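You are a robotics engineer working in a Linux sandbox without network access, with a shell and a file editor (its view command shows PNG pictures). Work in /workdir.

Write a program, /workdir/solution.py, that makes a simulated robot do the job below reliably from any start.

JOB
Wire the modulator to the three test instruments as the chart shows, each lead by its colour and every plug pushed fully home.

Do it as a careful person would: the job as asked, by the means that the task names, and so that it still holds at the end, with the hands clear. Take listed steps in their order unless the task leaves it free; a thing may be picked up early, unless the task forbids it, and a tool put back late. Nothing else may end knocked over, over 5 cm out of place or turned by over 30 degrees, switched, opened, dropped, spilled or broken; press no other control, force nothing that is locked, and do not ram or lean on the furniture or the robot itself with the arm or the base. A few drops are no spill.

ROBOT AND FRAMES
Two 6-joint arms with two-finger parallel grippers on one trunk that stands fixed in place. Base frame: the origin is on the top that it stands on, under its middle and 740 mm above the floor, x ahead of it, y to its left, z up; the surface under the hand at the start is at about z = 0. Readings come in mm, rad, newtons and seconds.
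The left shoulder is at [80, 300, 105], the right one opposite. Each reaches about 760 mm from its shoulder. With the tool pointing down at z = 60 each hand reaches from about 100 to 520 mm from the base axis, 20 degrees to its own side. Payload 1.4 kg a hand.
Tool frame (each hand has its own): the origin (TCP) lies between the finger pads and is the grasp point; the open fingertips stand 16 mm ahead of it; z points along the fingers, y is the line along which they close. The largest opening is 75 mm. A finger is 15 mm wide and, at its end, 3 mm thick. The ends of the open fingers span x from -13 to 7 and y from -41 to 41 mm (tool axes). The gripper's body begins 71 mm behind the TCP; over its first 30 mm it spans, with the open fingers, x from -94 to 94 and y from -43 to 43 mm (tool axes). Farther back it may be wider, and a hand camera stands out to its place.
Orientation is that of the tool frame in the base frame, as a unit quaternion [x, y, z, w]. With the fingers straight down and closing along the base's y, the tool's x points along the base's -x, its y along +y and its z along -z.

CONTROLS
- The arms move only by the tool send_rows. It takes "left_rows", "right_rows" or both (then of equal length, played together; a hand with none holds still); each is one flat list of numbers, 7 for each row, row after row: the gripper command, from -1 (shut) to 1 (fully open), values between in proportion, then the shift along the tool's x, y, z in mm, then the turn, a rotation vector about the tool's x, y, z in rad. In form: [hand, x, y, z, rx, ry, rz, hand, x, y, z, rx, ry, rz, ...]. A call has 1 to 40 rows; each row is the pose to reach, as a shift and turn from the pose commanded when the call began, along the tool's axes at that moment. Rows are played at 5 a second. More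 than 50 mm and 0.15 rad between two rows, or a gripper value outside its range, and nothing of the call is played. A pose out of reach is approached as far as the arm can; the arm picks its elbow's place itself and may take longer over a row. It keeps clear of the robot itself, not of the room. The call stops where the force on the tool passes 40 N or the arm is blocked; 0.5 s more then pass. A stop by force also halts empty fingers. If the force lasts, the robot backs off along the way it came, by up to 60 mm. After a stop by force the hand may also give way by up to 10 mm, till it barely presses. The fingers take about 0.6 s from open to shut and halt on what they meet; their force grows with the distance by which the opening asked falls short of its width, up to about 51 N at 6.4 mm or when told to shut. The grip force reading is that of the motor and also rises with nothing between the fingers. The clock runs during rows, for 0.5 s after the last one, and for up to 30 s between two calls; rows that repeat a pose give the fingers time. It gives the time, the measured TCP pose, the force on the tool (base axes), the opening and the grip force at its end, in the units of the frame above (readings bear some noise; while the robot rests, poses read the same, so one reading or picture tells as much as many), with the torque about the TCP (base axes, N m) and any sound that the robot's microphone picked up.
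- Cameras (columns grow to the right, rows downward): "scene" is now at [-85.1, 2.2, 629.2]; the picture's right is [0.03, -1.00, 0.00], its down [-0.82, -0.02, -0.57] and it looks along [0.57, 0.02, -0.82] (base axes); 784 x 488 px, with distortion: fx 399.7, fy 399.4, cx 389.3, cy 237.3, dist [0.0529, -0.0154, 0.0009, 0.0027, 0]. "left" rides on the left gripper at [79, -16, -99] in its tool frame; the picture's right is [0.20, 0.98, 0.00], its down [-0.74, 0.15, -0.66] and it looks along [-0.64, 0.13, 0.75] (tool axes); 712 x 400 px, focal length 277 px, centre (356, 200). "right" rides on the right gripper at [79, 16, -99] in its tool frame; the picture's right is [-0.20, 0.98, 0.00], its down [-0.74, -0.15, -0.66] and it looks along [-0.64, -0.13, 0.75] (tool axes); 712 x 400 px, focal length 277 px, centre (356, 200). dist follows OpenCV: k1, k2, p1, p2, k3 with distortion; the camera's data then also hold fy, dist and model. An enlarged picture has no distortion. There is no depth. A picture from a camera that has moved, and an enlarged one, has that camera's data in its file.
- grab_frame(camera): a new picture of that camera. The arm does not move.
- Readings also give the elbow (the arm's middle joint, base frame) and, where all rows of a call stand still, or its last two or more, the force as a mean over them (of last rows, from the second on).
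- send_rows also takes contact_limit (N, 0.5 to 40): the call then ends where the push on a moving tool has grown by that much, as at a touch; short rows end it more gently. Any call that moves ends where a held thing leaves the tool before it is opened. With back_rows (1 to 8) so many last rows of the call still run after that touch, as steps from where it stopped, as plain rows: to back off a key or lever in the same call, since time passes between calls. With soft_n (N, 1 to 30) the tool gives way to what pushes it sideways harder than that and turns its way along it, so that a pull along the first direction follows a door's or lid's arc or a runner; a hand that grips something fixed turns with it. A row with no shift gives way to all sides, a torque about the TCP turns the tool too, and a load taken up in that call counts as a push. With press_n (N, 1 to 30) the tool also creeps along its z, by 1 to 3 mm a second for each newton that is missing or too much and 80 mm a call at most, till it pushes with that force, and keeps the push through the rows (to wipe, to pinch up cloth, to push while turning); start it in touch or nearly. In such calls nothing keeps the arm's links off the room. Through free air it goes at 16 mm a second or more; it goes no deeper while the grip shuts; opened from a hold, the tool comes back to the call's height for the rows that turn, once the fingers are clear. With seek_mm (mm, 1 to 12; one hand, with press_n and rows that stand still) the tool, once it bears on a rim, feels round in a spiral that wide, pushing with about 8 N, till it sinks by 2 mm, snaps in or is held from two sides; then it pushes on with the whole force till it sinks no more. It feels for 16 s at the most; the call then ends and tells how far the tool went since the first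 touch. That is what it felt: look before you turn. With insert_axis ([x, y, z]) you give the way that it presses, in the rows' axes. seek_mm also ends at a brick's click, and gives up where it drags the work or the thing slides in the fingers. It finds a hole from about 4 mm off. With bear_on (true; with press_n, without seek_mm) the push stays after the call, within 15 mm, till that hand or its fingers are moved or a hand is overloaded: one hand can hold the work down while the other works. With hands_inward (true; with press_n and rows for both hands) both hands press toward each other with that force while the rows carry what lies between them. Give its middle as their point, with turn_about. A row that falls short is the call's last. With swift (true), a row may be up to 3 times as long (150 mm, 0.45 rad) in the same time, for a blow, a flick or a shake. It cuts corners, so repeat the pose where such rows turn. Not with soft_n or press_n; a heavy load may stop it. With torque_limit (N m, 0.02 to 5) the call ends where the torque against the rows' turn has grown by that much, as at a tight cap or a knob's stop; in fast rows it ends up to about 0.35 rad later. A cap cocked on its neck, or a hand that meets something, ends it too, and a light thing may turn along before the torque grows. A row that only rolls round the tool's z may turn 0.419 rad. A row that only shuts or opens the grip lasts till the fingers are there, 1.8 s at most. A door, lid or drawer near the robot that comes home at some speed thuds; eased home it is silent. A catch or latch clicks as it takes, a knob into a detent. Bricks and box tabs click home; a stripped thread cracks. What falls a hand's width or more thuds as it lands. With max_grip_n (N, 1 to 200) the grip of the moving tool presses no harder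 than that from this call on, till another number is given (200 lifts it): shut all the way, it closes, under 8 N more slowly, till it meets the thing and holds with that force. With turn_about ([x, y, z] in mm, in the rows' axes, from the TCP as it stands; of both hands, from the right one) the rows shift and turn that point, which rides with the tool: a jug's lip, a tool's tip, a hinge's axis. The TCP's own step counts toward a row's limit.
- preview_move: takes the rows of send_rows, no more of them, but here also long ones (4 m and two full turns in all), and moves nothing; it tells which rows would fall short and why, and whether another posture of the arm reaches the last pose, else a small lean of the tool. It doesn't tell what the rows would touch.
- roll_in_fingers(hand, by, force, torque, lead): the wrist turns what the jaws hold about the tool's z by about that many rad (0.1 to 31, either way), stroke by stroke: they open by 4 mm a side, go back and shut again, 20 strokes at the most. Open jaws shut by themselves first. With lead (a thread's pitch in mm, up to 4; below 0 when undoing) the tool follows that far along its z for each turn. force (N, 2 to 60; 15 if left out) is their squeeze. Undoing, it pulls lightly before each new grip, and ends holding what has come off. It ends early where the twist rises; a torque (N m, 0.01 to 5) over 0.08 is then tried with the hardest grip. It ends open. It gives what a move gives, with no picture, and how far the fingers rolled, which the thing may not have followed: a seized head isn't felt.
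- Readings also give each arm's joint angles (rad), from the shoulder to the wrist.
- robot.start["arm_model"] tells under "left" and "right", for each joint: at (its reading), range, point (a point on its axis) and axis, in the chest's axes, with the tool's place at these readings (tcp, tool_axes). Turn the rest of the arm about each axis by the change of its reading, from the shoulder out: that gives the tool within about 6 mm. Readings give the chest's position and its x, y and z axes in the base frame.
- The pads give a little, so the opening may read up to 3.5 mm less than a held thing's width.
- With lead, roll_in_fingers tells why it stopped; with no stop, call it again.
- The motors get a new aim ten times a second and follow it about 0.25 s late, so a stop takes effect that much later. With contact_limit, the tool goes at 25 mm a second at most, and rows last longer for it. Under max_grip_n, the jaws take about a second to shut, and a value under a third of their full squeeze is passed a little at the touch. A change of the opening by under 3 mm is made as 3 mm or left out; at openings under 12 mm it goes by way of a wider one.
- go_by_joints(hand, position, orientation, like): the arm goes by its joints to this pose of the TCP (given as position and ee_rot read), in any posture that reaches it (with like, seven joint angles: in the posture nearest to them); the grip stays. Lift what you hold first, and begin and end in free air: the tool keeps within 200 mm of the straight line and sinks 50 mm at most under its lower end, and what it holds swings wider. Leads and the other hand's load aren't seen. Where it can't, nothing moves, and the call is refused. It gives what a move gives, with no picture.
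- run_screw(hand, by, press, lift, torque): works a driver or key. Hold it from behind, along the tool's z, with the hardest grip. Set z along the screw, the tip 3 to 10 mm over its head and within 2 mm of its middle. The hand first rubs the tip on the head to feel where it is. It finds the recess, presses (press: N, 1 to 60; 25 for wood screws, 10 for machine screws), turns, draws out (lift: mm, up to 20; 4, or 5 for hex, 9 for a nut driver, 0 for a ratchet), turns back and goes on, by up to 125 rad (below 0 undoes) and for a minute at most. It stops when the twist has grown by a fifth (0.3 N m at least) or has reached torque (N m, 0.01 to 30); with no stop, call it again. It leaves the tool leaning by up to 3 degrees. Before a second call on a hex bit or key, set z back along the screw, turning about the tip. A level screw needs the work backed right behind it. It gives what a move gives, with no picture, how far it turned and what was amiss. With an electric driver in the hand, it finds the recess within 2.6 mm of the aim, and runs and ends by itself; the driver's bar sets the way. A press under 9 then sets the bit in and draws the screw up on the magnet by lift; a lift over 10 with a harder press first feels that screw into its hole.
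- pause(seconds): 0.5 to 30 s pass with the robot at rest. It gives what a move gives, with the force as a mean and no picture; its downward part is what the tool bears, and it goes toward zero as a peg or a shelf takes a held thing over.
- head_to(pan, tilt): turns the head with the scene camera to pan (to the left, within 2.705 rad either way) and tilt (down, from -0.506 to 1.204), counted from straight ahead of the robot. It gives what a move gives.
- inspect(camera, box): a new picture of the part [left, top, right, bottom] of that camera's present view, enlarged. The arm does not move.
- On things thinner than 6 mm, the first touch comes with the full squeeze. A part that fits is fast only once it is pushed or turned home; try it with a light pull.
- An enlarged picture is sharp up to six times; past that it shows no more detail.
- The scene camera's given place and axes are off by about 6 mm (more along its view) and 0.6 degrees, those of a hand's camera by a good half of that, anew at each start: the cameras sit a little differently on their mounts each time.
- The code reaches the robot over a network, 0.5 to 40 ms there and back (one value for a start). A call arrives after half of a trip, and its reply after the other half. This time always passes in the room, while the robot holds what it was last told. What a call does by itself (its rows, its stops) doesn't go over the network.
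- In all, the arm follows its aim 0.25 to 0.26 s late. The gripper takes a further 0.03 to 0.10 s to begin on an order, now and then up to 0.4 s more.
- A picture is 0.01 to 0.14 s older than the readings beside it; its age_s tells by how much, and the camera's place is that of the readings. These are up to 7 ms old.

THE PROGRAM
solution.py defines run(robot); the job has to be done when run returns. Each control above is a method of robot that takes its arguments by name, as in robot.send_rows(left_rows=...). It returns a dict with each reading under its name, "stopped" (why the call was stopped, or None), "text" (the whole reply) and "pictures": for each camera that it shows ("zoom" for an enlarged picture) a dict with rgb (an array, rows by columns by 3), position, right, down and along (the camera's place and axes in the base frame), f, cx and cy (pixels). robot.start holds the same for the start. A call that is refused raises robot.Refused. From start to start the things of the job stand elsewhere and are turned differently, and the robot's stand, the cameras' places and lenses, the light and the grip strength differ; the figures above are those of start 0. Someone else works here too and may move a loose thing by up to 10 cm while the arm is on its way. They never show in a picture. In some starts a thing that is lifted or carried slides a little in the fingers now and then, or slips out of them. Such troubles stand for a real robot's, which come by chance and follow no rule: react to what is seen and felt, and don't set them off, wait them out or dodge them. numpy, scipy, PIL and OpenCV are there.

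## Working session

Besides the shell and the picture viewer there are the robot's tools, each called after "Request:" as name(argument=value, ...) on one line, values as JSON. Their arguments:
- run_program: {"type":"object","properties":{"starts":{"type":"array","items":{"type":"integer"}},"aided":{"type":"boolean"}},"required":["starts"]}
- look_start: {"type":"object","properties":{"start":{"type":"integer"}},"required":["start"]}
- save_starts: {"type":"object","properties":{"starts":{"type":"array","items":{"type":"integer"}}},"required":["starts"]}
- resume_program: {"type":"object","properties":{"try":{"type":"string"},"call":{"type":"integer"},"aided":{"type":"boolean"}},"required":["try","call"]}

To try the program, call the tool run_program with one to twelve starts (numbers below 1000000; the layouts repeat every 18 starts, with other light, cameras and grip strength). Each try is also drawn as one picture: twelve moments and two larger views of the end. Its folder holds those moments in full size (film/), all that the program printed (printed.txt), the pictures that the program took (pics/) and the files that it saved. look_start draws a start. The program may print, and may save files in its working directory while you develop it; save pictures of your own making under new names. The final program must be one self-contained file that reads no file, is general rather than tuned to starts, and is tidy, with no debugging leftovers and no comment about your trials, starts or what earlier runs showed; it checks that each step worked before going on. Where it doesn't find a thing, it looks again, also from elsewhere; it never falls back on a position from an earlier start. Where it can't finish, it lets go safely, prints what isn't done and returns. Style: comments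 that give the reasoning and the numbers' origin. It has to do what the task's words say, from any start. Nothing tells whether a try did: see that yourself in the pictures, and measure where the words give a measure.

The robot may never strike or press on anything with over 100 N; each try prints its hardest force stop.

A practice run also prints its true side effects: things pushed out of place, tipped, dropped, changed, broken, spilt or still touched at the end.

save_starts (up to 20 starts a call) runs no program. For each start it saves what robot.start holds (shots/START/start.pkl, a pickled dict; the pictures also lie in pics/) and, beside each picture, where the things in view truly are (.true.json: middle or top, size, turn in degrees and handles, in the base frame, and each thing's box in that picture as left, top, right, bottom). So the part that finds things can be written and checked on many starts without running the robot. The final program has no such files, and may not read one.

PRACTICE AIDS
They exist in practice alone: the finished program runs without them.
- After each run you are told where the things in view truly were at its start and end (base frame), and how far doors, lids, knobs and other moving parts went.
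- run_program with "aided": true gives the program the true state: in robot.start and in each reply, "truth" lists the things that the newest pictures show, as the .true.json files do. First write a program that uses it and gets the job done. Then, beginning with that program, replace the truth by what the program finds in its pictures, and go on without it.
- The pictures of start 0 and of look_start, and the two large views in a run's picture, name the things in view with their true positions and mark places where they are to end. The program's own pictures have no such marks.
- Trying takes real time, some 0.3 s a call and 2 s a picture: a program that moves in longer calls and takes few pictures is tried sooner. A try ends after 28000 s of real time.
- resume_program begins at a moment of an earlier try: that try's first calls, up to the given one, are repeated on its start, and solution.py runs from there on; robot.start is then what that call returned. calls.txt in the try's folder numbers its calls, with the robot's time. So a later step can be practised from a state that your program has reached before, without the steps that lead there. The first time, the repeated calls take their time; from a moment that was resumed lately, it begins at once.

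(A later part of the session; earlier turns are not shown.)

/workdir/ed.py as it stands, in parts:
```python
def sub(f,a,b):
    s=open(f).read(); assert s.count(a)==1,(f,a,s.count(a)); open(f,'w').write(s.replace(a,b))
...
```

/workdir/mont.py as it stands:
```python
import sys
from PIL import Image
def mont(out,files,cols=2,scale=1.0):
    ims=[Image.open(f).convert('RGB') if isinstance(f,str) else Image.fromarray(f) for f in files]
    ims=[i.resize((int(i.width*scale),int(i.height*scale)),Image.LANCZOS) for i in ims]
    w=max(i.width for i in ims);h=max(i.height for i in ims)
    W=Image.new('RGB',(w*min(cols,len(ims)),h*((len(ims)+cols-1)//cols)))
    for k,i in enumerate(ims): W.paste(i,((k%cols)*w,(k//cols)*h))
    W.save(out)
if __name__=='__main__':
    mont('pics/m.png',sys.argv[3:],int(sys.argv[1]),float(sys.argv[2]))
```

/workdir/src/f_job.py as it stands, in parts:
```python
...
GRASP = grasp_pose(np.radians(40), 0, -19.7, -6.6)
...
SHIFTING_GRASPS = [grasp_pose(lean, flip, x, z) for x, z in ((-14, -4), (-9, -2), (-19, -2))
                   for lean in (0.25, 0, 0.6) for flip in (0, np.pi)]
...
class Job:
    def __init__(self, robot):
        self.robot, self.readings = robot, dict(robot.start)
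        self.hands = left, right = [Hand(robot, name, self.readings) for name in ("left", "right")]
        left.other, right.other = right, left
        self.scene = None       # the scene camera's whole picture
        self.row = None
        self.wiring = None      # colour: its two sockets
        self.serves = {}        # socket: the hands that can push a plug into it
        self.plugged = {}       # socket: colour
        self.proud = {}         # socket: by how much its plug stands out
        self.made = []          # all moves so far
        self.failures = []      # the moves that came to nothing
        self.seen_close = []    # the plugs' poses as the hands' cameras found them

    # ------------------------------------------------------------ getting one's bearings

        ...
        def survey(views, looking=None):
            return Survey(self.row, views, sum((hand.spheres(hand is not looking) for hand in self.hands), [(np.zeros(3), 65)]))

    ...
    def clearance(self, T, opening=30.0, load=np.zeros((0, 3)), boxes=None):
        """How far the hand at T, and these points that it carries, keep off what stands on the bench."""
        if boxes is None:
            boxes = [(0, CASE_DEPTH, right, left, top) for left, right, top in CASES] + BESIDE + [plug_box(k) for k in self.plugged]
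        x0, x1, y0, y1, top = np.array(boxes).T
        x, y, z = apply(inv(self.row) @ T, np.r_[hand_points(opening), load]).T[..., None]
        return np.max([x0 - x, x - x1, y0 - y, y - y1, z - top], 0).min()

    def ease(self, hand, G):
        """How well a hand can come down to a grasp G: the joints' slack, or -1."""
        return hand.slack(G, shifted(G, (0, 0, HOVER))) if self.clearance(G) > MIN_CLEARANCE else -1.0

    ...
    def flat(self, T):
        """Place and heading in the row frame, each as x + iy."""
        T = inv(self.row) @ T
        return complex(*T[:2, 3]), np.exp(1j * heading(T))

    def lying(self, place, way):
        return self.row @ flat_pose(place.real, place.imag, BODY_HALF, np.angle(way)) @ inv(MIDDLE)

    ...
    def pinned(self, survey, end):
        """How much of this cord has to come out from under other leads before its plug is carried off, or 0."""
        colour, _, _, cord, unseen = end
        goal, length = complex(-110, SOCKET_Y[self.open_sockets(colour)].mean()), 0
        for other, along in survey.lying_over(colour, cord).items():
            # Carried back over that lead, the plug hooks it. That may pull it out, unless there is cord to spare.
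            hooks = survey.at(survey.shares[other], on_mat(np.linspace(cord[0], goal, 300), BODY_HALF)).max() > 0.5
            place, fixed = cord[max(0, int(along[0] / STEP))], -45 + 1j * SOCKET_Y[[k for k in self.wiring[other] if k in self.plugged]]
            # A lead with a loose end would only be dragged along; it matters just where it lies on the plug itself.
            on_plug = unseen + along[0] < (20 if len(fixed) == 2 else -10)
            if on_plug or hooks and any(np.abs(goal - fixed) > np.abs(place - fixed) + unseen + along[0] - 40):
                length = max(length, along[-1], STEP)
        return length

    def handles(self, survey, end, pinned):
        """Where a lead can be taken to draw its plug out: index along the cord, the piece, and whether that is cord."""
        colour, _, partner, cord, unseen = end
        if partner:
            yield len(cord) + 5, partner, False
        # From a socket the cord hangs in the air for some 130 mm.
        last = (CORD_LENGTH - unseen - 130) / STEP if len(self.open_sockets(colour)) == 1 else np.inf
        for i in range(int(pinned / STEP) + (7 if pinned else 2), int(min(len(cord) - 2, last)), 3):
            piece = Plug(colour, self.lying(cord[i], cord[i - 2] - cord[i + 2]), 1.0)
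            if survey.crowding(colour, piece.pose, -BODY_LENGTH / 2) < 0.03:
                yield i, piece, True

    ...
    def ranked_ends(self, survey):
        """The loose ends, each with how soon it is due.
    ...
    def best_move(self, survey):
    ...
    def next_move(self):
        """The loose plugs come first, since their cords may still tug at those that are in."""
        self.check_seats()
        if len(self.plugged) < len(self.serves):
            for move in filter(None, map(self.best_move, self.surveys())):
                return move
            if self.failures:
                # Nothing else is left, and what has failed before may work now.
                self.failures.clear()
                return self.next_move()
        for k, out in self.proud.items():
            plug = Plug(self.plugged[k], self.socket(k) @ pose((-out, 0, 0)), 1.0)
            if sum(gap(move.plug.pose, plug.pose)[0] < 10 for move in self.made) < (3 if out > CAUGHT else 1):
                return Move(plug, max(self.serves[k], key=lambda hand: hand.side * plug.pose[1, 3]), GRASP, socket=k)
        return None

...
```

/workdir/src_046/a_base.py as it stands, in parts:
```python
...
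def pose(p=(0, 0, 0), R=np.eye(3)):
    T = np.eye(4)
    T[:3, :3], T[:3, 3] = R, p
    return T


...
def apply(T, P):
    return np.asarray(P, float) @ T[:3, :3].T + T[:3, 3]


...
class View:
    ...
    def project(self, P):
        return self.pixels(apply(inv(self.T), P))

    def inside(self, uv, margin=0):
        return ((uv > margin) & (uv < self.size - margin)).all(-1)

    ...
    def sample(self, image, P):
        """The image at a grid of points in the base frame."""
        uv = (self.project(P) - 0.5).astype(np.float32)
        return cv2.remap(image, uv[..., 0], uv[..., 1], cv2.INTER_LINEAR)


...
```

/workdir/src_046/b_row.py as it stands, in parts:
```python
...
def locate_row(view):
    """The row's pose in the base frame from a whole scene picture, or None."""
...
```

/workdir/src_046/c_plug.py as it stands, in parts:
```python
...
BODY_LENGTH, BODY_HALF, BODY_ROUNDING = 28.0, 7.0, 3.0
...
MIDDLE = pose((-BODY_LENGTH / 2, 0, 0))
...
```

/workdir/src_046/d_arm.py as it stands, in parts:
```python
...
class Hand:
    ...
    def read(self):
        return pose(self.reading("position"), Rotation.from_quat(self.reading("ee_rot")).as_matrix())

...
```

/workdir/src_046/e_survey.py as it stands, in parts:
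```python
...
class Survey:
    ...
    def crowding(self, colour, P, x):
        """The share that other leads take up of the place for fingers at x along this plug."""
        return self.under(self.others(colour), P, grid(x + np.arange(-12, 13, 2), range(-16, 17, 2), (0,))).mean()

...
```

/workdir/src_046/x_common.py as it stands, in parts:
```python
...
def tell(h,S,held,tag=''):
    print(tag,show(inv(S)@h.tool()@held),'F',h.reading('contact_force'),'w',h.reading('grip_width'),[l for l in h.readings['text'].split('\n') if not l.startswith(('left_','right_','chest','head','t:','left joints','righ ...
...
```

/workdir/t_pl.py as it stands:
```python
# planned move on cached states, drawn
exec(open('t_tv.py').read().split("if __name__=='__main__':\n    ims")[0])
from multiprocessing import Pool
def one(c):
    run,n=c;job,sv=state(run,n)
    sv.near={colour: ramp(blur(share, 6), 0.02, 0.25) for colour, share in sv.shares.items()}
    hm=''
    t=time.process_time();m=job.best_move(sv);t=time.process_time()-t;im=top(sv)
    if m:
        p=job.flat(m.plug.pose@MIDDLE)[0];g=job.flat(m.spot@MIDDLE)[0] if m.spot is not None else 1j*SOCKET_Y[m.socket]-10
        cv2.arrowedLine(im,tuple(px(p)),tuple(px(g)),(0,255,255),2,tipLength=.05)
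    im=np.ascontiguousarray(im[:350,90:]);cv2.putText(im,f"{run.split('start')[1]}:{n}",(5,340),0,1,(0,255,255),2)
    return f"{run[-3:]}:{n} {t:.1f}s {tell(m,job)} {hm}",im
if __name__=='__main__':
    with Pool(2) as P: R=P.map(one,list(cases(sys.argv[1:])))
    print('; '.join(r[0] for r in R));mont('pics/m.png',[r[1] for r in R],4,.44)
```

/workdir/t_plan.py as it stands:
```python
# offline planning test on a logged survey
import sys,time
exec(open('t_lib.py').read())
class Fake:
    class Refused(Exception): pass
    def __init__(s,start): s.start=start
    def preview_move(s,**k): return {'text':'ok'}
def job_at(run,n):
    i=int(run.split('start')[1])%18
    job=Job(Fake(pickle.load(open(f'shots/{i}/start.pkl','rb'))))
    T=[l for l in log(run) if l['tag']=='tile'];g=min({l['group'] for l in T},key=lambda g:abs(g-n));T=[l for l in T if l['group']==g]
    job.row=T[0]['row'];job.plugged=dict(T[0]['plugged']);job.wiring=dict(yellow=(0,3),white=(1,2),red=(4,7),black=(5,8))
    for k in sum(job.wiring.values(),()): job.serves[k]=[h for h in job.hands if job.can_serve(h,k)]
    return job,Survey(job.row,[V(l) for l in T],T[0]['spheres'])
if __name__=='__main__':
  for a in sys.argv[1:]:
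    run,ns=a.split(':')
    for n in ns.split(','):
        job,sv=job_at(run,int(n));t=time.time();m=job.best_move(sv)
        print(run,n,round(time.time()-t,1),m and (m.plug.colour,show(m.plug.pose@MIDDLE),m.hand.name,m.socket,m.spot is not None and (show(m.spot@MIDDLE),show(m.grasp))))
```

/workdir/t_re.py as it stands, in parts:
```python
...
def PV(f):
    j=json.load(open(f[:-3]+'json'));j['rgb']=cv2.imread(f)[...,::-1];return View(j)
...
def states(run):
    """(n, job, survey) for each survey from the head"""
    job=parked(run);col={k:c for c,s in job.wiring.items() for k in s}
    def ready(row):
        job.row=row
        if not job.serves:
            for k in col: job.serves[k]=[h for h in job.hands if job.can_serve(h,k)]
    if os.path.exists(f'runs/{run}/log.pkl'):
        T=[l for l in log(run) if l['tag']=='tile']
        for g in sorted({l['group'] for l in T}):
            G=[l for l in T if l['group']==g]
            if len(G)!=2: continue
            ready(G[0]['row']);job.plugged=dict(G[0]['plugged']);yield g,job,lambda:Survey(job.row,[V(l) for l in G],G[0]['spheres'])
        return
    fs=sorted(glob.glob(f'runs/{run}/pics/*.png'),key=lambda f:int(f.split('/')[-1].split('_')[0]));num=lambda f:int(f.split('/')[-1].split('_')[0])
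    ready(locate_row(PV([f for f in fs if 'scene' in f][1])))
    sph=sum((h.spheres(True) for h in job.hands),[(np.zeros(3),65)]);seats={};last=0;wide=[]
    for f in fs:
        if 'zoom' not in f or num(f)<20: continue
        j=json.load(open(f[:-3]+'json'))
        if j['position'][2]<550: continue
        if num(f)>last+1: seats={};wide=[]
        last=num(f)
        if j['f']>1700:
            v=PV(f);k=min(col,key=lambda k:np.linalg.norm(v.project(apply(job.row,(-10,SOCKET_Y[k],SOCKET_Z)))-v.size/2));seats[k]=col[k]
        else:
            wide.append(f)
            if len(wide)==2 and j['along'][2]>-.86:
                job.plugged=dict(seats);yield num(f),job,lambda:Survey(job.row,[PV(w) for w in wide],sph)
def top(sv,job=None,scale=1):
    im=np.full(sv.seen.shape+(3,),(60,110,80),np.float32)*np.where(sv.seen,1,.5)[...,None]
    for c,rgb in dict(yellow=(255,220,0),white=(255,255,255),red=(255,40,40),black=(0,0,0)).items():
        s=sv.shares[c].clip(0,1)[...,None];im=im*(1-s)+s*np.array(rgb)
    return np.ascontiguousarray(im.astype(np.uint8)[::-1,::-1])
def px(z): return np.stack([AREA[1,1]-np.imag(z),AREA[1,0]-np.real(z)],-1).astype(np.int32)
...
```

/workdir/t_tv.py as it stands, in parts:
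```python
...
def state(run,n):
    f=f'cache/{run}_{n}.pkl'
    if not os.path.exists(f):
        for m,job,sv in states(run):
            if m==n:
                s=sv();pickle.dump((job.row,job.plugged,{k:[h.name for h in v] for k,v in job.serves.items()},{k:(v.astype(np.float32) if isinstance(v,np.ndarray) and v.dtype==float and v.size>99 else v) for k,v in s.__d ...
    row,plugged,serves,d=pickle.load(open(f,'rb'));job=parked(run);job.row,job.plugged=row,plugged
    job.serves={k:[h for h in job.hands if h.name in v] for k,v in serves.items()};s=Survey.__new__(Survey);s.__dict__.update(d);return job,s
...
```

View /workdir/runs/046_start358/film.png

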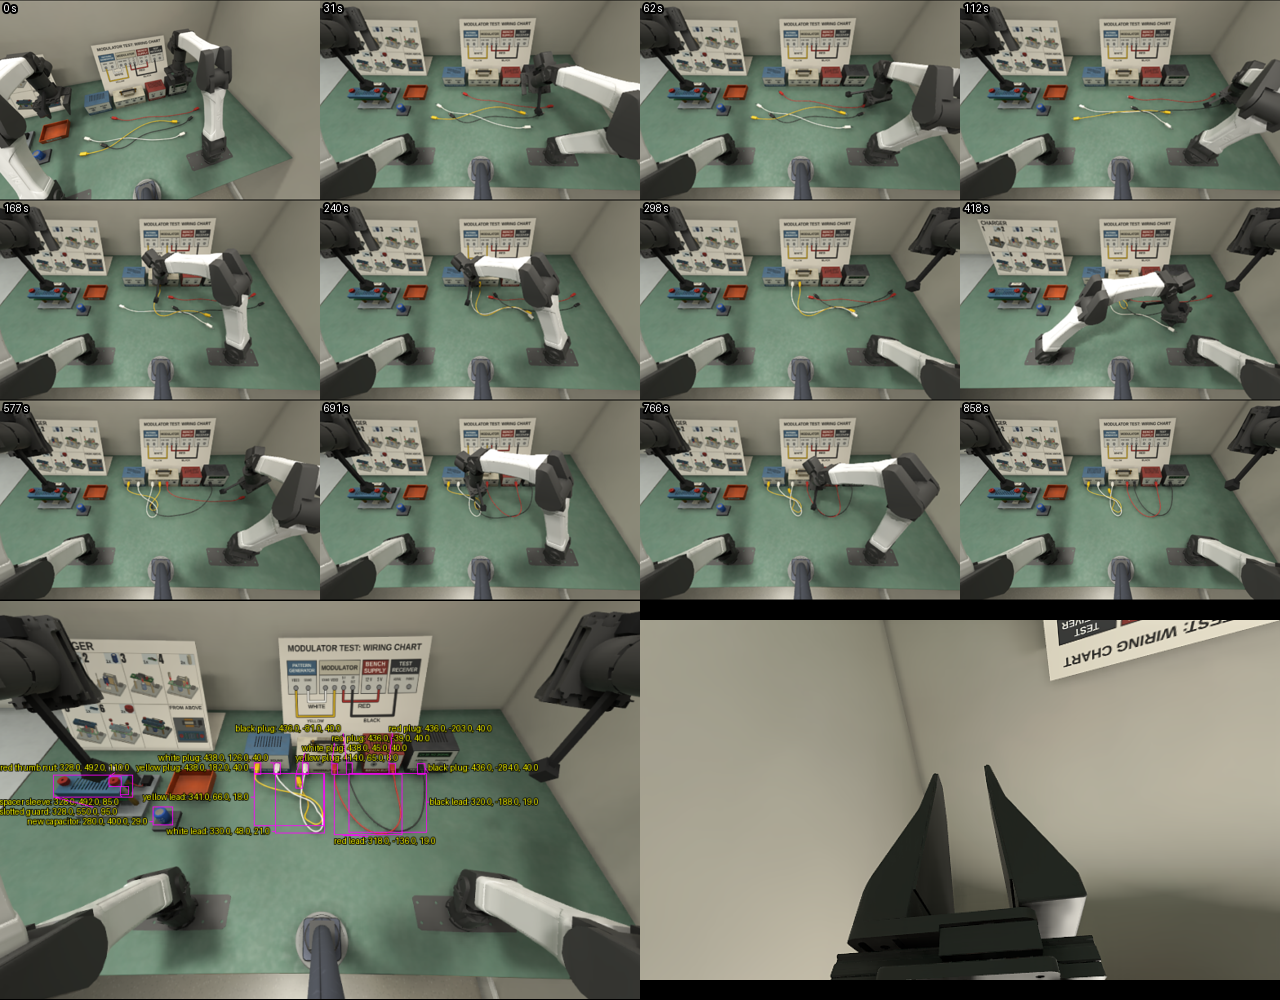

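```bash
cd /workdir && cat > t_pair.py <<'EOF'
# both survey tiles of a final-build run, as one top-down colour picture each: run n n n
import sys
exec(open('t_re.py').read())
from mont import mont
run=sys.argv[1];fs=sorted(glob.glob(f'runs/{run}/pics/*.png'),key=lambda f:int(f.split('/')[-1].split('_')[0]))
row=locate_row(PV([f for f in fs if 'scene' in f][1]));ims=[]
x,y=np.meshgrid(np.arange(50,-300,-1.),np.arange(330,-440,-1.),indexing='ij');P=apply(row,np.stack([x,y,x*0+5],-1))
for n in map(int,sys.argv[2:]):
    im=0
    for k in (n-1,n):
        v=PV(f'runs/{run}/pics/{k:03d}_zoom.png');s=v.sample(v.rgb,P);im=np.where((v.inside(v.project(P),2)&((k<n)|(y>-40)))[...,None],s,im)
    im=np.ascontiguousarray(im.astype(np.uint8));cv2.putText(im,str(n),(5,340),0,1,(0,255,255),2);ims.append(im)
mont('pics/m.png',ims,3,.66)
EOF
python t_pair.py 046_start358 113 185 225 292 324 346 376 424 462 507 561 640 687 737 770 824 867 988
```

```text
(no output)
```

View /workdir/pics/m.png

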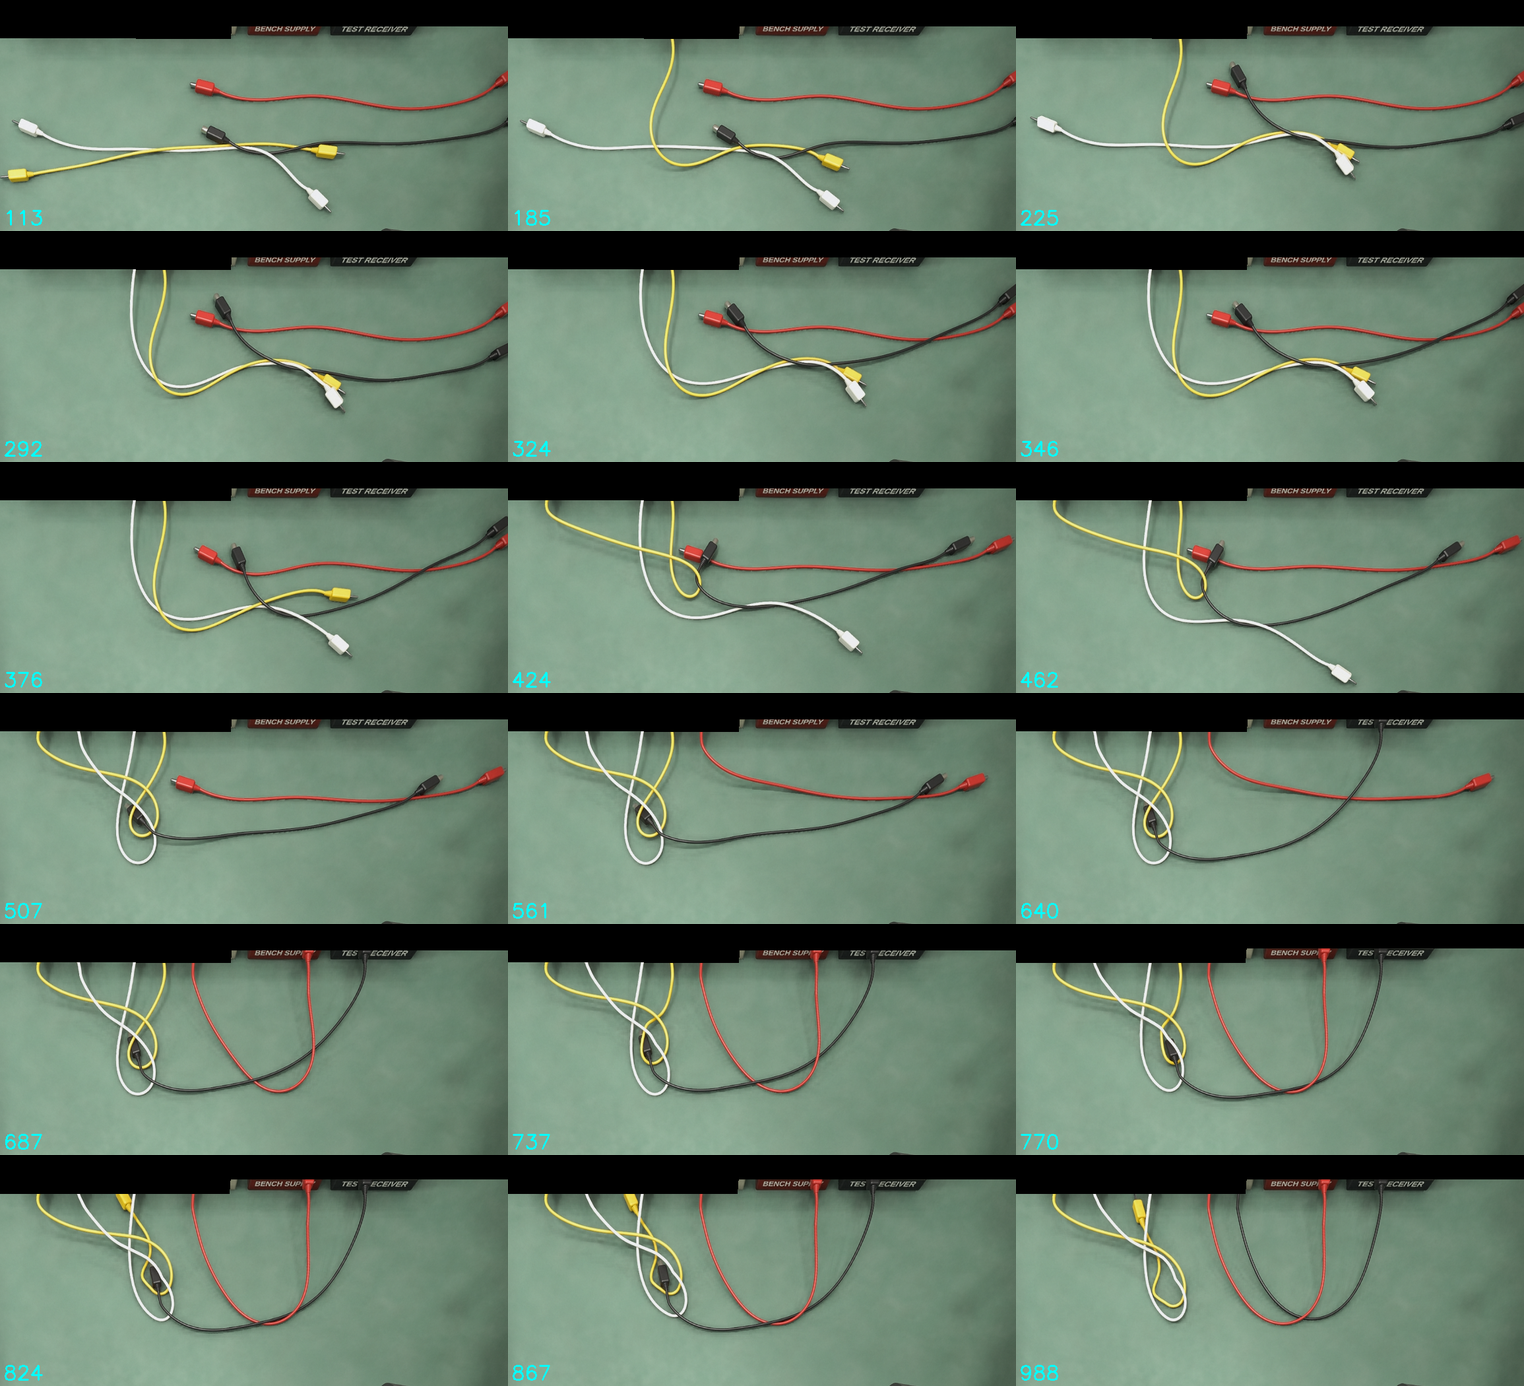

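```bash
cd /workdir && cat src/e_survey.py | sed -n 60,237p; cat t_lib.py | head -5
```

```text
    lines = [np.abs(v - v0 - slope * (u - u0)) < 6 for u0, v0 in zip(u, v) for slope in np.arange(-0.1, 0.1, 0.005)]
    on_line = max(lines, key=np.sum, default=[])
    if np.sum(on_line) != len(SOCKET_Y):
        return None
    wiring = {colour: () for colour in COLOURS}
    for k, (u0, v0) in enumerate(sorted(zip(u[on_line], v[on_line]))):
        across = image[v0 + 18:v0 + 26, u0 - 18:u0 + 19].mean(0)
        across = across - (across[0] + across[-1]) / 2
        red, green, blue = across[16:21].mean(0)
        # The white line is hardly lighter than the paper, but it has a dark border as all lines do.
        if np.ptp(across[:, 1]) > 0.15:
            wiring["yellow" if green - blue > 0.4 else "red" if red - green > 0.4 else "black" if green < -0.6 else "white"] += (k,)
    return wiring if all(len(sockets) == 2 for sockets in wiring.values()) else None


# ---------------------------------------------------------------- the mat from above

AREA = np.array([(-420, -515), (-8, 430)])    # row frame: from the arms' bases to the fronts, and past both ends
# Places in a plug's frame by which it is known.
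IN_BODY = grid(np.arange(-25, -2, 4.4), (0,), (-3, 3))
ON_RELIEF = grid((-32, -35, -38), (0,), (0,))
ON_CORD = grid((-42, -46, -50), (0,), (-2,))
ON_PIN = grid((5, 7, 9), (0,), (0,))
AHEAD = np.r_[grid((16, 20, 24), (-3, 3), (0,)), grid((3, 6), (-7, 7), (0,))]
FLANK = np.r_[grid(np.arange(-26, 0, 5), (10,), (0,)), grid((-38, -42), (8,), (0,))]
CORD_LENGTH = 400.0     # between the plugs' sleeves
STEP = 5.0


def on_mat(places, z):
    """Points from places written as x + iy."""
    return np.stack([places.real, places.imag, np.full(places.shape, z)], -1)


def towed(chain, goals):
    """Where the joints of a chain on the mat end up when its first one is drawn straight to each of the goals."""
    chains = np.tile(chain, (len(goals), 1))
    for head in np.linspace(chain[0], goals, 16)[1:]:
        chains[:, 0] = head
        for k, length in enumerate(np.abs(np.diff(chain))):
            link = chains[:, k + 1] - chains[:, k]
            chains[:, k + 1] = chains[:, k] + link * np.minimum(1, length / (np.abs(link) + 1e-9))
    return chains


def relaid(shape, heads, tails):
    """A stretch of cord with its ends at other places. Being springy, it keeps its bends, less so as it is stretched."""
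    bends = shape - np.linspace(shape[0], shape[-1], len(shape))
    return np.linspace(heads, tails, len(shape)) + bends[:, None] * np.conj((shape[-1] - shape[0]) / (tails - heads))


class Survey:
    """The mat at the plugs' height, 1 mm to a pixel, from pictures that were all taken from one place."""

    def __init__(self, row, views, spheres):
        """spheres: middles and radii that cover the robot, which hides what lies behind it."""
        self.row, self.eye = row, apply(inv(row), views[0].T[:3, 3])
        x, y = np.meshgrid(*map(np.arange, *AREA), indexing="ij")
        P = apply(row, np.stack([x, y, np.full(x.shape, BODY_HALF)], -1))
        rgb, self.seen = np.zeros(P.shape, np.float32), np.zeros(x.shape, bool)
        for view in views:
            inside = view.inside(view.project(P), 2)
            rgb[inside] = view.sample(view.rgb, P)[inside]
            self.seen |= inside
        for x0, x1, y0, y1, _ in BESIDE:
            self.seen &= ~((x > x0) & (x < x1) & (y > y0) & (y < y1))
        rays = unit(P - views[0].T[:3, 3])
        for middle, radius in spheres:
            towards = middle - views[0].T[:3, 3]
            self.seen &= rays @ towards < np.sqrt(max(towards @ towards - radius ** 2, 0))
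        image = np.log(blur(rgb, 0.8) + 10)
        image[~self.seen] = np.median(image[self.seen], 0) if self.seen.any() else 0
        # Light and shade vary over the mat, so each place is compared with the green round it.
        rough = image - cv2.resize(median_filter(image[8::16, 8::16], (11, 11, 1)), image.shape[1::-1])
        green = self.seen & (np.ptp(rough, axis=2) < 0.09)
        weight = cv2.erode(green.astype(np.float32), np.ones((7, 7))) * np.exp(3 * np.minimum(rough[..., 1], 0))
        mat = (blur(image * weight[..., None], 14) + 1e-3 * (image - rough)) / (blur(weight, 14)[..., None] + 1e-3)
        self.shares = {colour: share * self.seen for colour, share in colour_shares(image - mat).items()}
        # Glare may bleach the top of a yellow plug (under 400 square mm) to white, but leaves it a yellow rim.
        _, labels, stats, _ = cv2.connectedComponentsWithStats((self.shares["yellow"] < 0.25).astype(np.uint8), connectivity=4)
        bleached = self.shares["white"] * ((labels == 0) | (stats[labels, cv2.CC_STAT_AREA] < 400))
        self.shares["yellow"] += bleached
        self.shares["white"] -= bleached
        # The rim of red on green looks black, and so do the steel plates under the arms.
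        plates = (np.abs(P[..., 0] - 60) < 50) & (np.abs(np.abs(P[..., 1]) - 300) < 115)
        self.shares["black"] *= ~plates * (1 - ramp(cv2.dilate(self.shares["red"], np.ones((5, 5))), 0, 0.5))
        self.grey = cv2.dilate(self.shares["white"] + self.shares["black"], np.ones((3, 3)))
        # Full on a lead, and fading out over the 14 mm by which a drawn cord may land off its course.
        self.near = {colour: ramp(blur(share, 6), 0.02, 0.25) for colour, share in self.shares.items()}
        # How far each place is from what is hidden, and from that or any lead.
        self.open, self.room = (cv2.distanceTransform(free.astype(np.uint8), cv2.DIST_L2, 3)
                                for free in (self.seen, self.seen & (sum(self.shares.values()) < 0.5)))

    def apparent(self, Q):
        """Where points of the row frame appear from the camera."""
        return self.eye[:2] + (Q[..., :2] - self.eye[:2]) * (self.eye[2] - BODY_HALF) / (self.eye[2] - Q[..., 2:])

    def at(self, image, Q):
        return map_coordinates(image, np.moveaxis(self.apparent(Q) - AREA[0], -1, 0), order=1, output=float)

    def under(self, image, P, points):
        return self.at(image, apply(inv(self.row) @ P, points))

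    def likeness(self, share, middles, yaw):
        """How well a plug with this heading fits at each of these middles: about 1 for a clear one."""
        def mean(points, image=share):
            return self.at(image, middles[:, None] + apply(flat_pose(0, 0, 0, yaw) @ inv(MIDDLE), points)).mean(1)

        # Seen aslant, the body also covers some mat on either side of it.
        slant = (middles[0] - self.eye)[:2] @ (-np.sin(yaw), np.cos(yaw)) / self.eye[2]
        flank = FLANK + (0, 5 * abs(slant), 0)
        body = np.min([mean(IN_BODY + (0, y, 0)) for y in (-4.5, 0, 4.5)], 0)
        cord = np.max([mean(ON_CORD + (0, y, 0)) for y in (-4, -2, 0, 2, 4)], 0)
        return (body - 0.7 * np.maximum(mean(flank), mean(flank * (1, -1, 1))) - 0.4 * mean(AHEAD)
                + 0.3 * (mean(ON_RELIEF) - 1) + 0.2 * (cord - 1) + 0.2 * (mean(ON_PIN, self.grey) - 1))

    def plugs(self, colour):
        """How clear each of this colour's plugs is and its pose, the clearest first."""
        share = self.shares[colour]
        thick = blur(share, 4)      # a cord reaches 0.5 in this, a body over 0.8; larger things stay full in a wider blur
        peaks = np.argwhere((thick == cv2.dilate(thick, np.ones((11, 11)))) & (thick > 0.55) & (blur(share, 9) < 0.95))
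        found = []
        if colour == "black":       # a part of an arm may stand out of its cover
            share = np.maximum(share, ~self.seen)
        for peak in peaks:
            middles = grid(*(v + np.arange(-6, 7, 2) for v in peak + AREA[0]), (BODY_HALF,))
            yaws = np.radians(np.arange(0, 360, 7.5))
            scores = np.array([self.likeness(share, middles, yaw) for yaw in yaws])
            # Poses that fit nearly as well as the best are averaged.
            weights = np.maximum(scores - scores.max() + 0.1, 0)
            middle = np.average(middles, 0, weights.sum(0))
            yaw = np.angle(weights.sum(1) @ np.exp(1j * yaws))
            found.append((scores.max(), self.row @ flat_pose(*middle, yaw) @ inv(MIDDLE)))
        plugs = []
        for score, P in sorted(found, key=lambda f: -f[0]):
            if score > 0.2 and all(gap(P @ MIDDLE, Q @ MIDDLE)[0] > 14 for _, Q in plugs):
                plugs.append((score, P))
        return plugs

    def others(self, colour):
        return sum(share for other, share in self.shares.items() if other != colour)

    def crowding(self, colour, P, x):
        """The share that other leads take up of the place for fingers at x along this plug."""
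        return self.under(self.others(colour), P, grid(x + np.arange(-12, 13, 2), range(-16, 17, 2), (0,))).mean()

    def trace(self, colour, P):
        """Follow the cord from a plug at P, under other cords too: places (row frame, x + iy) STEP apart."""
        own = blur(self.shares[colour], 1.2)
        either = np.maximum(own, 0.4 * blur(sum(self.shares.values()), 1.2))
        start, behind = self.apparent(apply(inv(self.row) @ P, [(-40, 0, 0), (-41, 0, 0)])) @ (1, 1j)
        places, way, blind = [start], behind - start, 0
        bends = np.radians(np.arange(-40, 41, 4))
        while len(places) < CORD_LENGTH / STEP and blind < 14:
            ways = way / abs(way) * np.exp(1j * bends)
            ahead = self.at(either, on_mat(places[-1] + ways[:, None] * np.arange(3, 16, 1.5), BODY_HALF))
            way = ways[np.argmax(ahead.mean(1) - 0.15 * bends ** 2)]
            places.append(places[-1] + STEP * way)
            blind = blind + 1 if self.at(own, on_mat(np.array(places[-1:]), BODY_HALF)) < 0.3 else 0
        return np.array(places[:len(places) - blind])

    def lying_over(self, colour, cord):
        """Where other leads lie over a traced cord or its plug: for each, the distances from the plug's sleeve."""
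        if len(cord) < 5:
            return {}
        along = STEP * np.arange(-6, len(cord))
        cord = np.r_[cord[0] + (cord[0] - cord[1]) * np.arange(6, 0, -1), cord]
        offsets = np.arange(-2, 3)[:, None] + (-1.5j, 0, 1.5j)
        points = on_mat(cord[:, None, None] + np.gradient(cord)[:, None, None] / STEP * offsets, BODY_HALF)
        hidden = self.at(self.shares[colour], points).max(2) < 0.4
        over = {other: along[(hidden & (self.at(share, points[:, :, 1]) > 0.6)).any(1)] for other, share in self.shares.items()}
        return {other: at for other, at in over.items() if len(at)}

    def twists(self, colour, cord, goals):
        """For each lead that lies over a cord: whether the cord's head, taken to each goal, would cross back over it."""
        # The cord swings about a place some way before the crossing, where the other lead holds it down.
        held = {other: cord[max(0, int(along[0] / STEP) - 12)] for other, along in self.lying_over(colour, cord).items()}
        return {other: self.at(self.near[other], on_mat(np.linspace(place, goals, 80), BODY_HALF)).max(0) for other, place in held.items()}
exec(''.join(open(f).read() for f in sorted(__import__('glob').glob('src/[a-g]_*.py')))+open('src/x_devtools.py').read())
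from mont import mont
def V(l):
    rgb=cv2.imdecode(l['png'],1) if 'png' in l else l['rgb']
    return View(dict(rgb=rgb,f=l['f'][0],fy=l['f'][1],cx=l['centre'][0],cy=l['centre'][1],position=l['T'][:3,3],right=l['T'][:3,0],down=l['T'][:3,1],along=l['T'][:3,2],dist=l['dist']))
```

```bash
cd /workdir && cat > t_358.py <<'EOF'
exec(open('t_tv.py').read().split("if __name__=='__main__':\n    ims")[0])
from mont import mont
ims=[]
for n in (824,867,959):
    job,sv=state('046_start358',n);job.plugged.pop(3,None)
    if n==959: print(job.plugged)
    im=top(sv)
    for rank,end in job.ranked_ends(sv):
        print(n,end.colour,end.plug and (job.flat(end.plug.pose@MIDDLE),round(end.plug.clarity,2)),len(end.cord),end.unseen,job.pinned(sv,end) if len(end.cord)>4 else None)
        for p in px(end.cord): cv2.circle(im,tuple(p),1,(0,0,255),-1)
        if end.colour=='yellow':
            cord=end.cord
            print([(i,round(sv.crowding('yellow',job.lying(cord[i],cord[i-2]-cord[i+2]),-14),2)) for i in range(2,len(cord)-2,3)])
            if end.plug: print([(round(job.clearance(end.plug.pose@g),1),[round(job.ease(h,end.plug.pose@g),2) for h in job.hands]) for g in [GRASP]+SHIFTING_GRASPS])
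    print(tell(job.best_move(sv),job));ims.append(np.ascontiguousarray(im[:300,130:600]))
mont('pics/m.png',ims,3,1)
EOF
python t_358.py | sed 's/np.float64//g;s/np.float32//g;s/np.complex128//g'
```

```text
824 yellow (((-23.25843569349979+139.68134028576634j), (0.8447735009639589+0.5351240342846658j)), (0.5)) 80 0 300.0
[(2, (0.11)), (5, (0.01)), (8, (0.0)), (11, (0.09)), (14, (0.28)), (17, (0.22)), (20, (0.22)), (23, (0.3)), (26, (0.33)), (29, (0.36)), (32, (0.22)), (35, (0.09)), (38, (0.01)), (41, (0.0)), (44, (0.0)), (47, (0.0)), (50, (0.1)), (53, (0.24)), (56, (0.17)), (59, (0.18)), (62, (0.17)), (65, (0.06)), (68, (0.0)), (71, (0.0)), (74, (0.0)), (77, (0.0))]
[((-7.9), [-1.0, -1.0]), ((-13.8), [-1.0, -1.0]), ((-16.3), [-1.0, -1.0]), ((-23.0), [-1.0, -1.0]), ((-7.8), [-1.0, -1.0]), ((-7.9), [-1.0, -1.0]), ((-49.2), [-1.0, -1.0]), ((-13.8), [-1.0, -1.0]), ((-14.3), [-1.0, -1.0]), ((-21.0), [-1.0, -1.0]), ((-7.9), [-1.0, -1.0]), ((-7.7), [-1.0, -1.0]), ((-45.0), [-1.0, -1.0]), ((-11.1), [-1.0, -1.0]), ((-14.3), [-1.0, -1.0]), ((-19.0), [-1.0, -1.0]), ((-7.6), [-1.0, -1.0]), ((-7.8), [-1.0, -1.0]), ((-52.9), [-1.0, -1.0])]
824 black (((-137.17697358824347+95j), (0.9659258262890683+0.25881904510252074j)), (0.83)) 80 0.0 0
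CORD black r (-215,21)->(-230,-40)
867 yellow (((-22.04306161534373+142.333511574529j), (0.9216705784390721+0.3879733816124327j)), (0.68)) 80 0 300.0
[(2, (0.14)), (5, (0.04)), (8, (0.06)), (11, (0.18)), (14, (0.31)), (17, (0.24)), (20, (0.31)), (23, (0.29)), (26, (0.26)), (29, (0.22)), (32, (0.21)), (35, (0.16)), (38, (0.14)), (41, (0.11)), (44, (0.07)), (47, (0.06)), (50, (0.08)), (53, (0.26)), (56, (0.22)), (59, (0.17)), (62, (0.18)), (65, (0.09)), (68, (0.0)), (71, (0.0)), (74, (0.0)), (77, (0.0))]
[((-7.9), [-1.0, -1.0]), ((-13.8), [-1.0, -1.0]), ((-16.3), [-1.0, -1.0]), ((-23.0), [-1.0, -1.0]), ((-8.0), [-1.0, -1.0]), ((-7.9), [-1.0, -1.0]), ((-43.1), [-1.0, -1.0]), ((-15.7), [-1.0, -1.0]), ((-14.3), [-1.0, -1.0]), ((-21.6), [-1.0, -1.0]), ((-7.9), [-1.0, -1.0]), ((-8.0), [-1.0, -1.0]), ((-41.1), [-1.0, -1.0]), ((-11.1), [-1.0, -1.0]), ((-14.3), [-1.0, -1.0]), ((-21.0), [-1.0, -1.0]), ((-8.0), [-1.0, -1.0]), ((-8.0), [-1.0, -1.0]), ((-41.1), [-1.0, -1.0])]
867 black (((-131.22426506799098+94.30730221710141j), (0.9878167039828862+0.1556218472207127j)), (0.92)) 80 0.0 0
CORD black r (-214,21)->(-230,-40)
{2: 'white', 0: 'yellow', 1: 'white', 4: 'red', 8: 'black', 7: 'red', 5: 'black'}
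959 yellow (((-34.04909927981754+143.69277175131685j), (0.9659258262890683+0.25881904510252074j)), (0.86)) 80 0.0 260.0
[(2, (0.23)), (5, (0.12)), (8, (0.04)), (11, (0.14)), (14, (0.13)), (17, (0.12)), (20, (0.02)), (23, (0.16)), (26, (0.15)), (29, (0.15)), (32, (0.14)), (35, (0.15)), (38, (0.15)), (41, (0.15)), (44, (0.21)), (47, (0.27)), (50, (0.15)), (53, (0.17)), (56, (0.15)), (59, (0.04)), (62, (0.0)), (65, (0.0)), (68, (0.0)), (71, (0.0)), (74, (0.0)), (77, (0.0))]
[((-7.9), [-1.0, -1.0]), ((-7.6), [-1.0, -1.0]), ((-16.3), [-1.0, -1.0]), ((-20.9), [-1.0, -1.0]), ((-7.9), [-1.0, -1.0]), ((-7.9), [-1.0, -1.0]), ((-43.1), [-1.0, -1.0]), ((-10.8), [-1.0, -1.0]), ((-14.3), [-1.0, -1.0]), ((-21.0), [-1.0, -1.0]), ((-7.9), [-1.0, -1.0]), ((-7.9), [-1.0, -1.0]), ((-41.1), [-1.0, -1.0]), ((-7.8), [-1.0, -1.0]), ((-14.3), [-1.0, -1.0]), ((-19.6), [-1.0, -1.0]), ((-7.8), [-1.0, -1.0]), ((-7.9), [-1.0, -1.0]), ((-41.1), [-1.0, -1.0])]
None
```

View /workdir/pics/m.png

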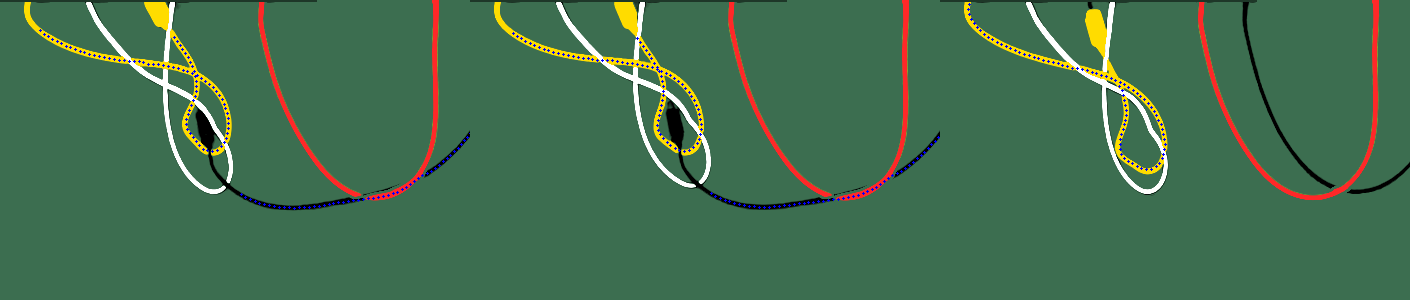

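```bash
cd /workdir && python t_pl.py 046_start358:113,185,292,376,424,462,687,770
```

```text
358:113 2.7s yellow r (-216,302)->3 ; 358:185 2.9s black r (-156,0)->(-60,-4) ; 358:292 1.4s yellow l (-151,-56)->0 ; 358:376 2.8s yellow l (-153,-185)->0 ; 358:424 3.0s white r (-222,-186)->(-270,-125) ; 358:462 1.9s white l (-271,-162)->1 ; 358:687 2.5s black l (-140,125)->(-250,75) ; 358:770 2.5s black l (-144,95)->(-250,75) 
```

View /workdir/pics/m.png

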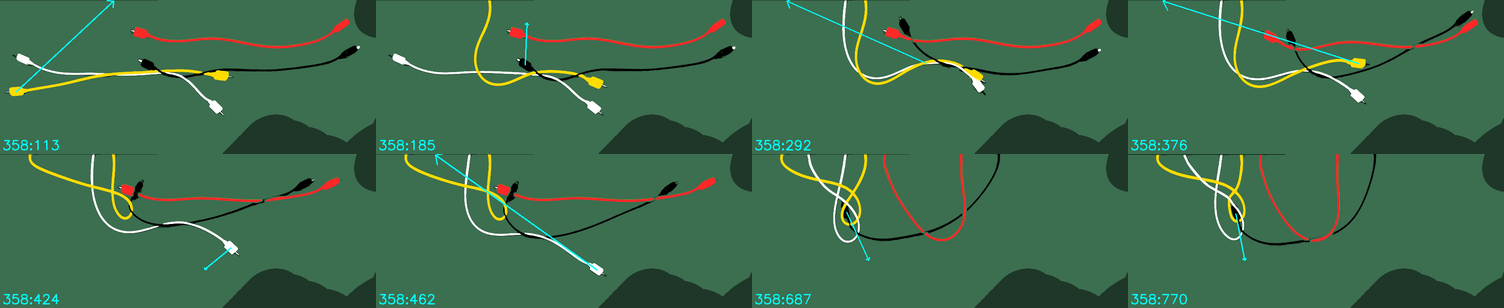

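```bash
cd /workdir && python - <<'EOF'
from ed import *
sub(J,"""        self.seen_close = []    # the plugs' poses as the hands' cameras found them
""","""        self.seen_close = []    # the plugs' poses as the hands' cameras found them
        self.stuck = 0          # how often no move was left; each time, other leads are given a narrower berth
""")
sub(J,"""        return length

    def handles""","""        return 0 if self.stuck else length

    def handles""")
sub(J,"""            if survey.crowding(colour, piece.pose, -BODY_LENGTH / 2) < 0.03:
""","""            # Another cord that runs right through the fingers' place takes up 0.15 of it.
            if survey.crowding(colour, piece.pose, -BODY_LENGTH / 2) < 0.03 + 0.05 * self.stuck:
""")
sub(J,"""            if self.failures:
                # Nothing else is left, and what has failed before may work now.
                self.failures.clear()
                return self.next_move()
""","""            if self.failures or self.stuck < 3:
                # Nothing else is left, and what has failed before may work now.
                self.stuck += not self.failures
                self.failures.clear()
                return self.next_move()
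""")
EOF
cat src/x_dev2.py src/x_devtools.py; tail -62 runs/046_start358/calls.txt | tr '\n' ';'
```

```text
def wrap(owner,name,after=None,before=None):
    get=(lambda:owner[name]) if isinstance(owner,dict) else (lambda:getattr(owner,name))
    f=get()
    def g(*a,**k):
        if before: before(*a,**k)
        r=f(*a,**k)
        if after: after(r,*a,**k)
        return r
    if isinstance(owner,dict): owner[name]=g
    else: setattr(owner,name,g)
import time
D={}
def keep(tag,view,**kw):
    LOG.append(dict(tag=tag,png=cv2.imencode('.png',view.rgb.astype(np.uint8))[1],f=view.f,centre=view.centre,T=view.T,dist=view.dist,n=D['robot'].n,**kw))
def tell(h,tag=''):
    extra=[l[:90] for l in h.readings['text'].split('\n') if not l.startswith(('left_','right_','chest','head','t:','left joints','right joints','stops so'))]
    I=D.get('ins')
    print('    ',tag,show(inv(I.S)@h.tool()@I.tip) if I else show(h.tool()),'F',h.reading('contact_force'),'#',D['robot'].n,*extra)
def a_fit(r,view,guesses,prior,sigma,reach,outline_at=None):
    keep('held' if outline_at else 'find',view,C=r[0][0],fits=r,prior=prior,share=r[0][1],name=D.get('colour'),mount=D['hand'].mount)
    print('  ','held' if outline_at else 'find',show(inv(prior)@r[0][0]),round(r[0][1],2),'#',D['robot'].n)
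wrap(globals(),'fit_plug',a_fit)
wrap(globals(),'fit_mount',lambda r,v,m,w:(print('mount',r[0][:3,3],round(r[1],2)),keep('mount',v,mount=m)))
wrap(globals(),'read_chart',lambda r,v,row:(print('chart',r,show(row)),keep('chart',v,row=row)))
def b_make(s,move):
    D.update(hand=move.hand,colour=move.plug.colour,ins=None)
    print('== move'+'CORD'*move.by_cord,move.plug.colour,round(move.plug.clarity,2),move.hand.name,show(move.plug.pose@MIDDLE),'->',move.socket if move.spot is None else show(move.spot@MIDDLE)+' grasp '+show(move.grasp),'#',D['robot'].n,'t',s.readings['t'])
    if len(s.failures)>=D['cap']: raise Setback('dev cap')
wrap(Job,'make',before=b_make)
wrap(Job,'pick',lambda r,s,move:print('   picked',show(inv(move.plug.pose@MIDDLE)@r@MIDDLE),move.hand.reading('grip_width'),move.hand.reading('contact_force')))
wrap(Job,'measure_held',lambda r,s,hand:print('   measured',*((show(GRASP@r),True) if r is not None else ('NONE',))))
wrap(Insertion,'run',lambda r,s:(tell(s.hand,f'INSERTED {r}'),D.update(ins=None)),lambda s:D.update(ins=s))
wrap(Job,'sight',lambda r,s,hand:tell(hand,'sight' if r else 'SIGHT FAILED'))
wrap(Job,'prepare',lambda r,s:print('serves',{k:''.join(h.name[0] for h in v) for k,v in s.serves.items()},[np.r_[np.degrees(h.offsets[:6]),h.offsets[6:]] for h in s.hands],'t',s.readings['t']))
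wrap(Insertion,'push',lambda r,s:tell(s.hand,f'pushed {r}'))
wrap(Insertion,'comes_away',lambda r,s:tell(s.hand,f'comes away {r}'))
wrap(Hand,'wind_up',before=lambda h,*a:tell(h,'push') if D.get('ins') else None)
wrap(Hand,'touch_down',lambda r,h,T:tell(h,'touched'))
wrap(Hand,'grip',before=lambda h,o,*a:tell(h,'open') if o>0 else None)
def a_survey(r,s,row,views,spheres):
    for v in views: keep('tile',v,row=row,spheres=spheres,group=D['robot'].n,plugged=dict(D['job'].plugged),q=[h.joints() for h in D['job'].hands])
wrap(Survey,'__init__',a_survey)
wrap(Job,'loose_plugs',lambda r,s,sv:print('loose',*[f"{p.colour[0]}{(p.pose@MIDDLE)[:2,3].round()}/{np.degrees(heading(p.pose)):.0f}/{p.clarity:.2f}" for p in r],'#',D['robot'].n))
wrap(Job,'best_move',lambda r,s,sv:print('  cpu',round(time.process_time()-D['t0'],1),'#',D['robot'].n),lambda s,sv:D.update(t0=time.process_time()))
def run(robot):
    import sys;out=sys.stdout;sys.stdout=open('out.txt','w',1)
    robot=D['robot']=Proxy(robot);job=D['job']=Job(robot);D['cap']=5
    try:
        try: job.work()
        except (Setback,robot.Refused) as e: print('Stopping',e);job.let_go()
        job.report()
    except Exception:
        import traceback;open('crash.txt','w').write(traceback.format_exc());print('CRASH')
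    finally: print('END plugged',job.plugged,'t',job.readings['t']);dump();sys.stdout=out;print(len(job.plugged),len(job.failures))
def a_prep(r,s):
    h=s.hands[0];h.grip(0.0);print('EMPTY',h.reading('grip_width'));h.grip(30.0)
wrap(Job,'prepare',a_prep)


import pickle
np.set_printoptions(suppress=True, precision=1, linewidth=200)
LOG = []
def things(r):
    t = r.get('truth', [])
    return t if isinstance(t, list) else t['things']
def keep(tag, view, **kw):
    LOG.append(dict(tag=tag, rgb=view.rgb.astype(np.uint8), f=view.f, centre=view.centre, T=view.T, dist=view.dist, **kw))
def dump():
    pickle.dump(LOG, open('log.pkl', 'wb'))
def show(T):
    return f"{T[:3,3]} {np.degrees(Rotation.from_matrix(T[:3,:3]).as_euler('xyz'))}"
class Proxy:
    def __init__(s, robot):
        s.r = robot; s.start = robot.start; s.Refused = robot.Refused; s.n = 0; s.f = open('replies.txt', 'w'); s.last = robot.start
    def __getattr__(s, name):
        def call(**kw):
            s.n += 1
            r = getattr(s.r, name)(**kw)
            short = {k: ((len(v) // 7, np.round(v[-7:], 2).tolist()) if k.endswith('_rows') and isinstance(v, list) else v) for k, v in kw.items()}
            side = 'right' if 'left_rows' in kw else 'left' if 'right_rows' in kw else 'xxxx'
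            lines = [l for l in r['text'].split('\n') if not l.startswith(('chest', 'head', side, 'left joints', 'right joints')) and 'elbow:' not in l]
            s.f.write(f"#{s.n} {name} {short} :: {' | '.join(lines)}\n"); s.f.flush(); s.last = r
            return r
        return call
879 796.2 s inspect;880 796.2 s inspect;881 798.9 s preview_move;882 799.0 s preview_move;883 802.3 s send_rows;884 802.3 s grab_frame;885 803.4 s send_rows;886 803.4 s grab_frame;887 804.8 s send_rows;888 804.8 s grab_frame;889 806.0 s send_rows;890 806.0 s grab_frame;891 807.0 s send_rows;892 808.5 s send_rows;893 809.6 s send_rows;894 810.8 s send_rows;895 811.9 s send_rows;896 813.0 s send_rows;897 814.1 s send_rows;898 816.4 s send_rows;899 818.0 s send_rows;900 819.7 s send_rows;901 822.6 s send_rows;902 822.6 s inspect;903 823.0 s inspect;904 823.2 s inspect;905 823.6 s inspect;906 824.0 s inspect;907 824.5 s inspect;908 824.9 s inspect;909 825.4 s inspect;910 825.4 s inspect;911 828.8 s preview_move;912 828.8 s preview_move;913 831.6 s send_rows;914 831.6 s grab_frame;915 833.3 s send_rows;916 833.4 s grab_frame;917 835.4 s send_rows;918 835.4 s grab_frame;919 837.3 s send_rows;920 837.3 s grab_frame;921 838.4 s send_rows;922 839.9 s send_rows;923 841.0 s send_rows;924 842.2 s send_rows;925 843.3 s send_rows;926 845.2 s send_rows;927 846.8 s send_rows;928 848.5 s send_rows;929 851.0 s send_rows;930 851.0 s inspect;931 851.5 s inspect;932 851.9 s inspect;933 852.4 s inspect;934 852.9 s inspect;935 853.4 s inspect;936 853.9 s inspect;937 854.4 s inspect;938 854.4 s inspect;939 857.6 s preview_move;940 857.7 s preview_move;
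```

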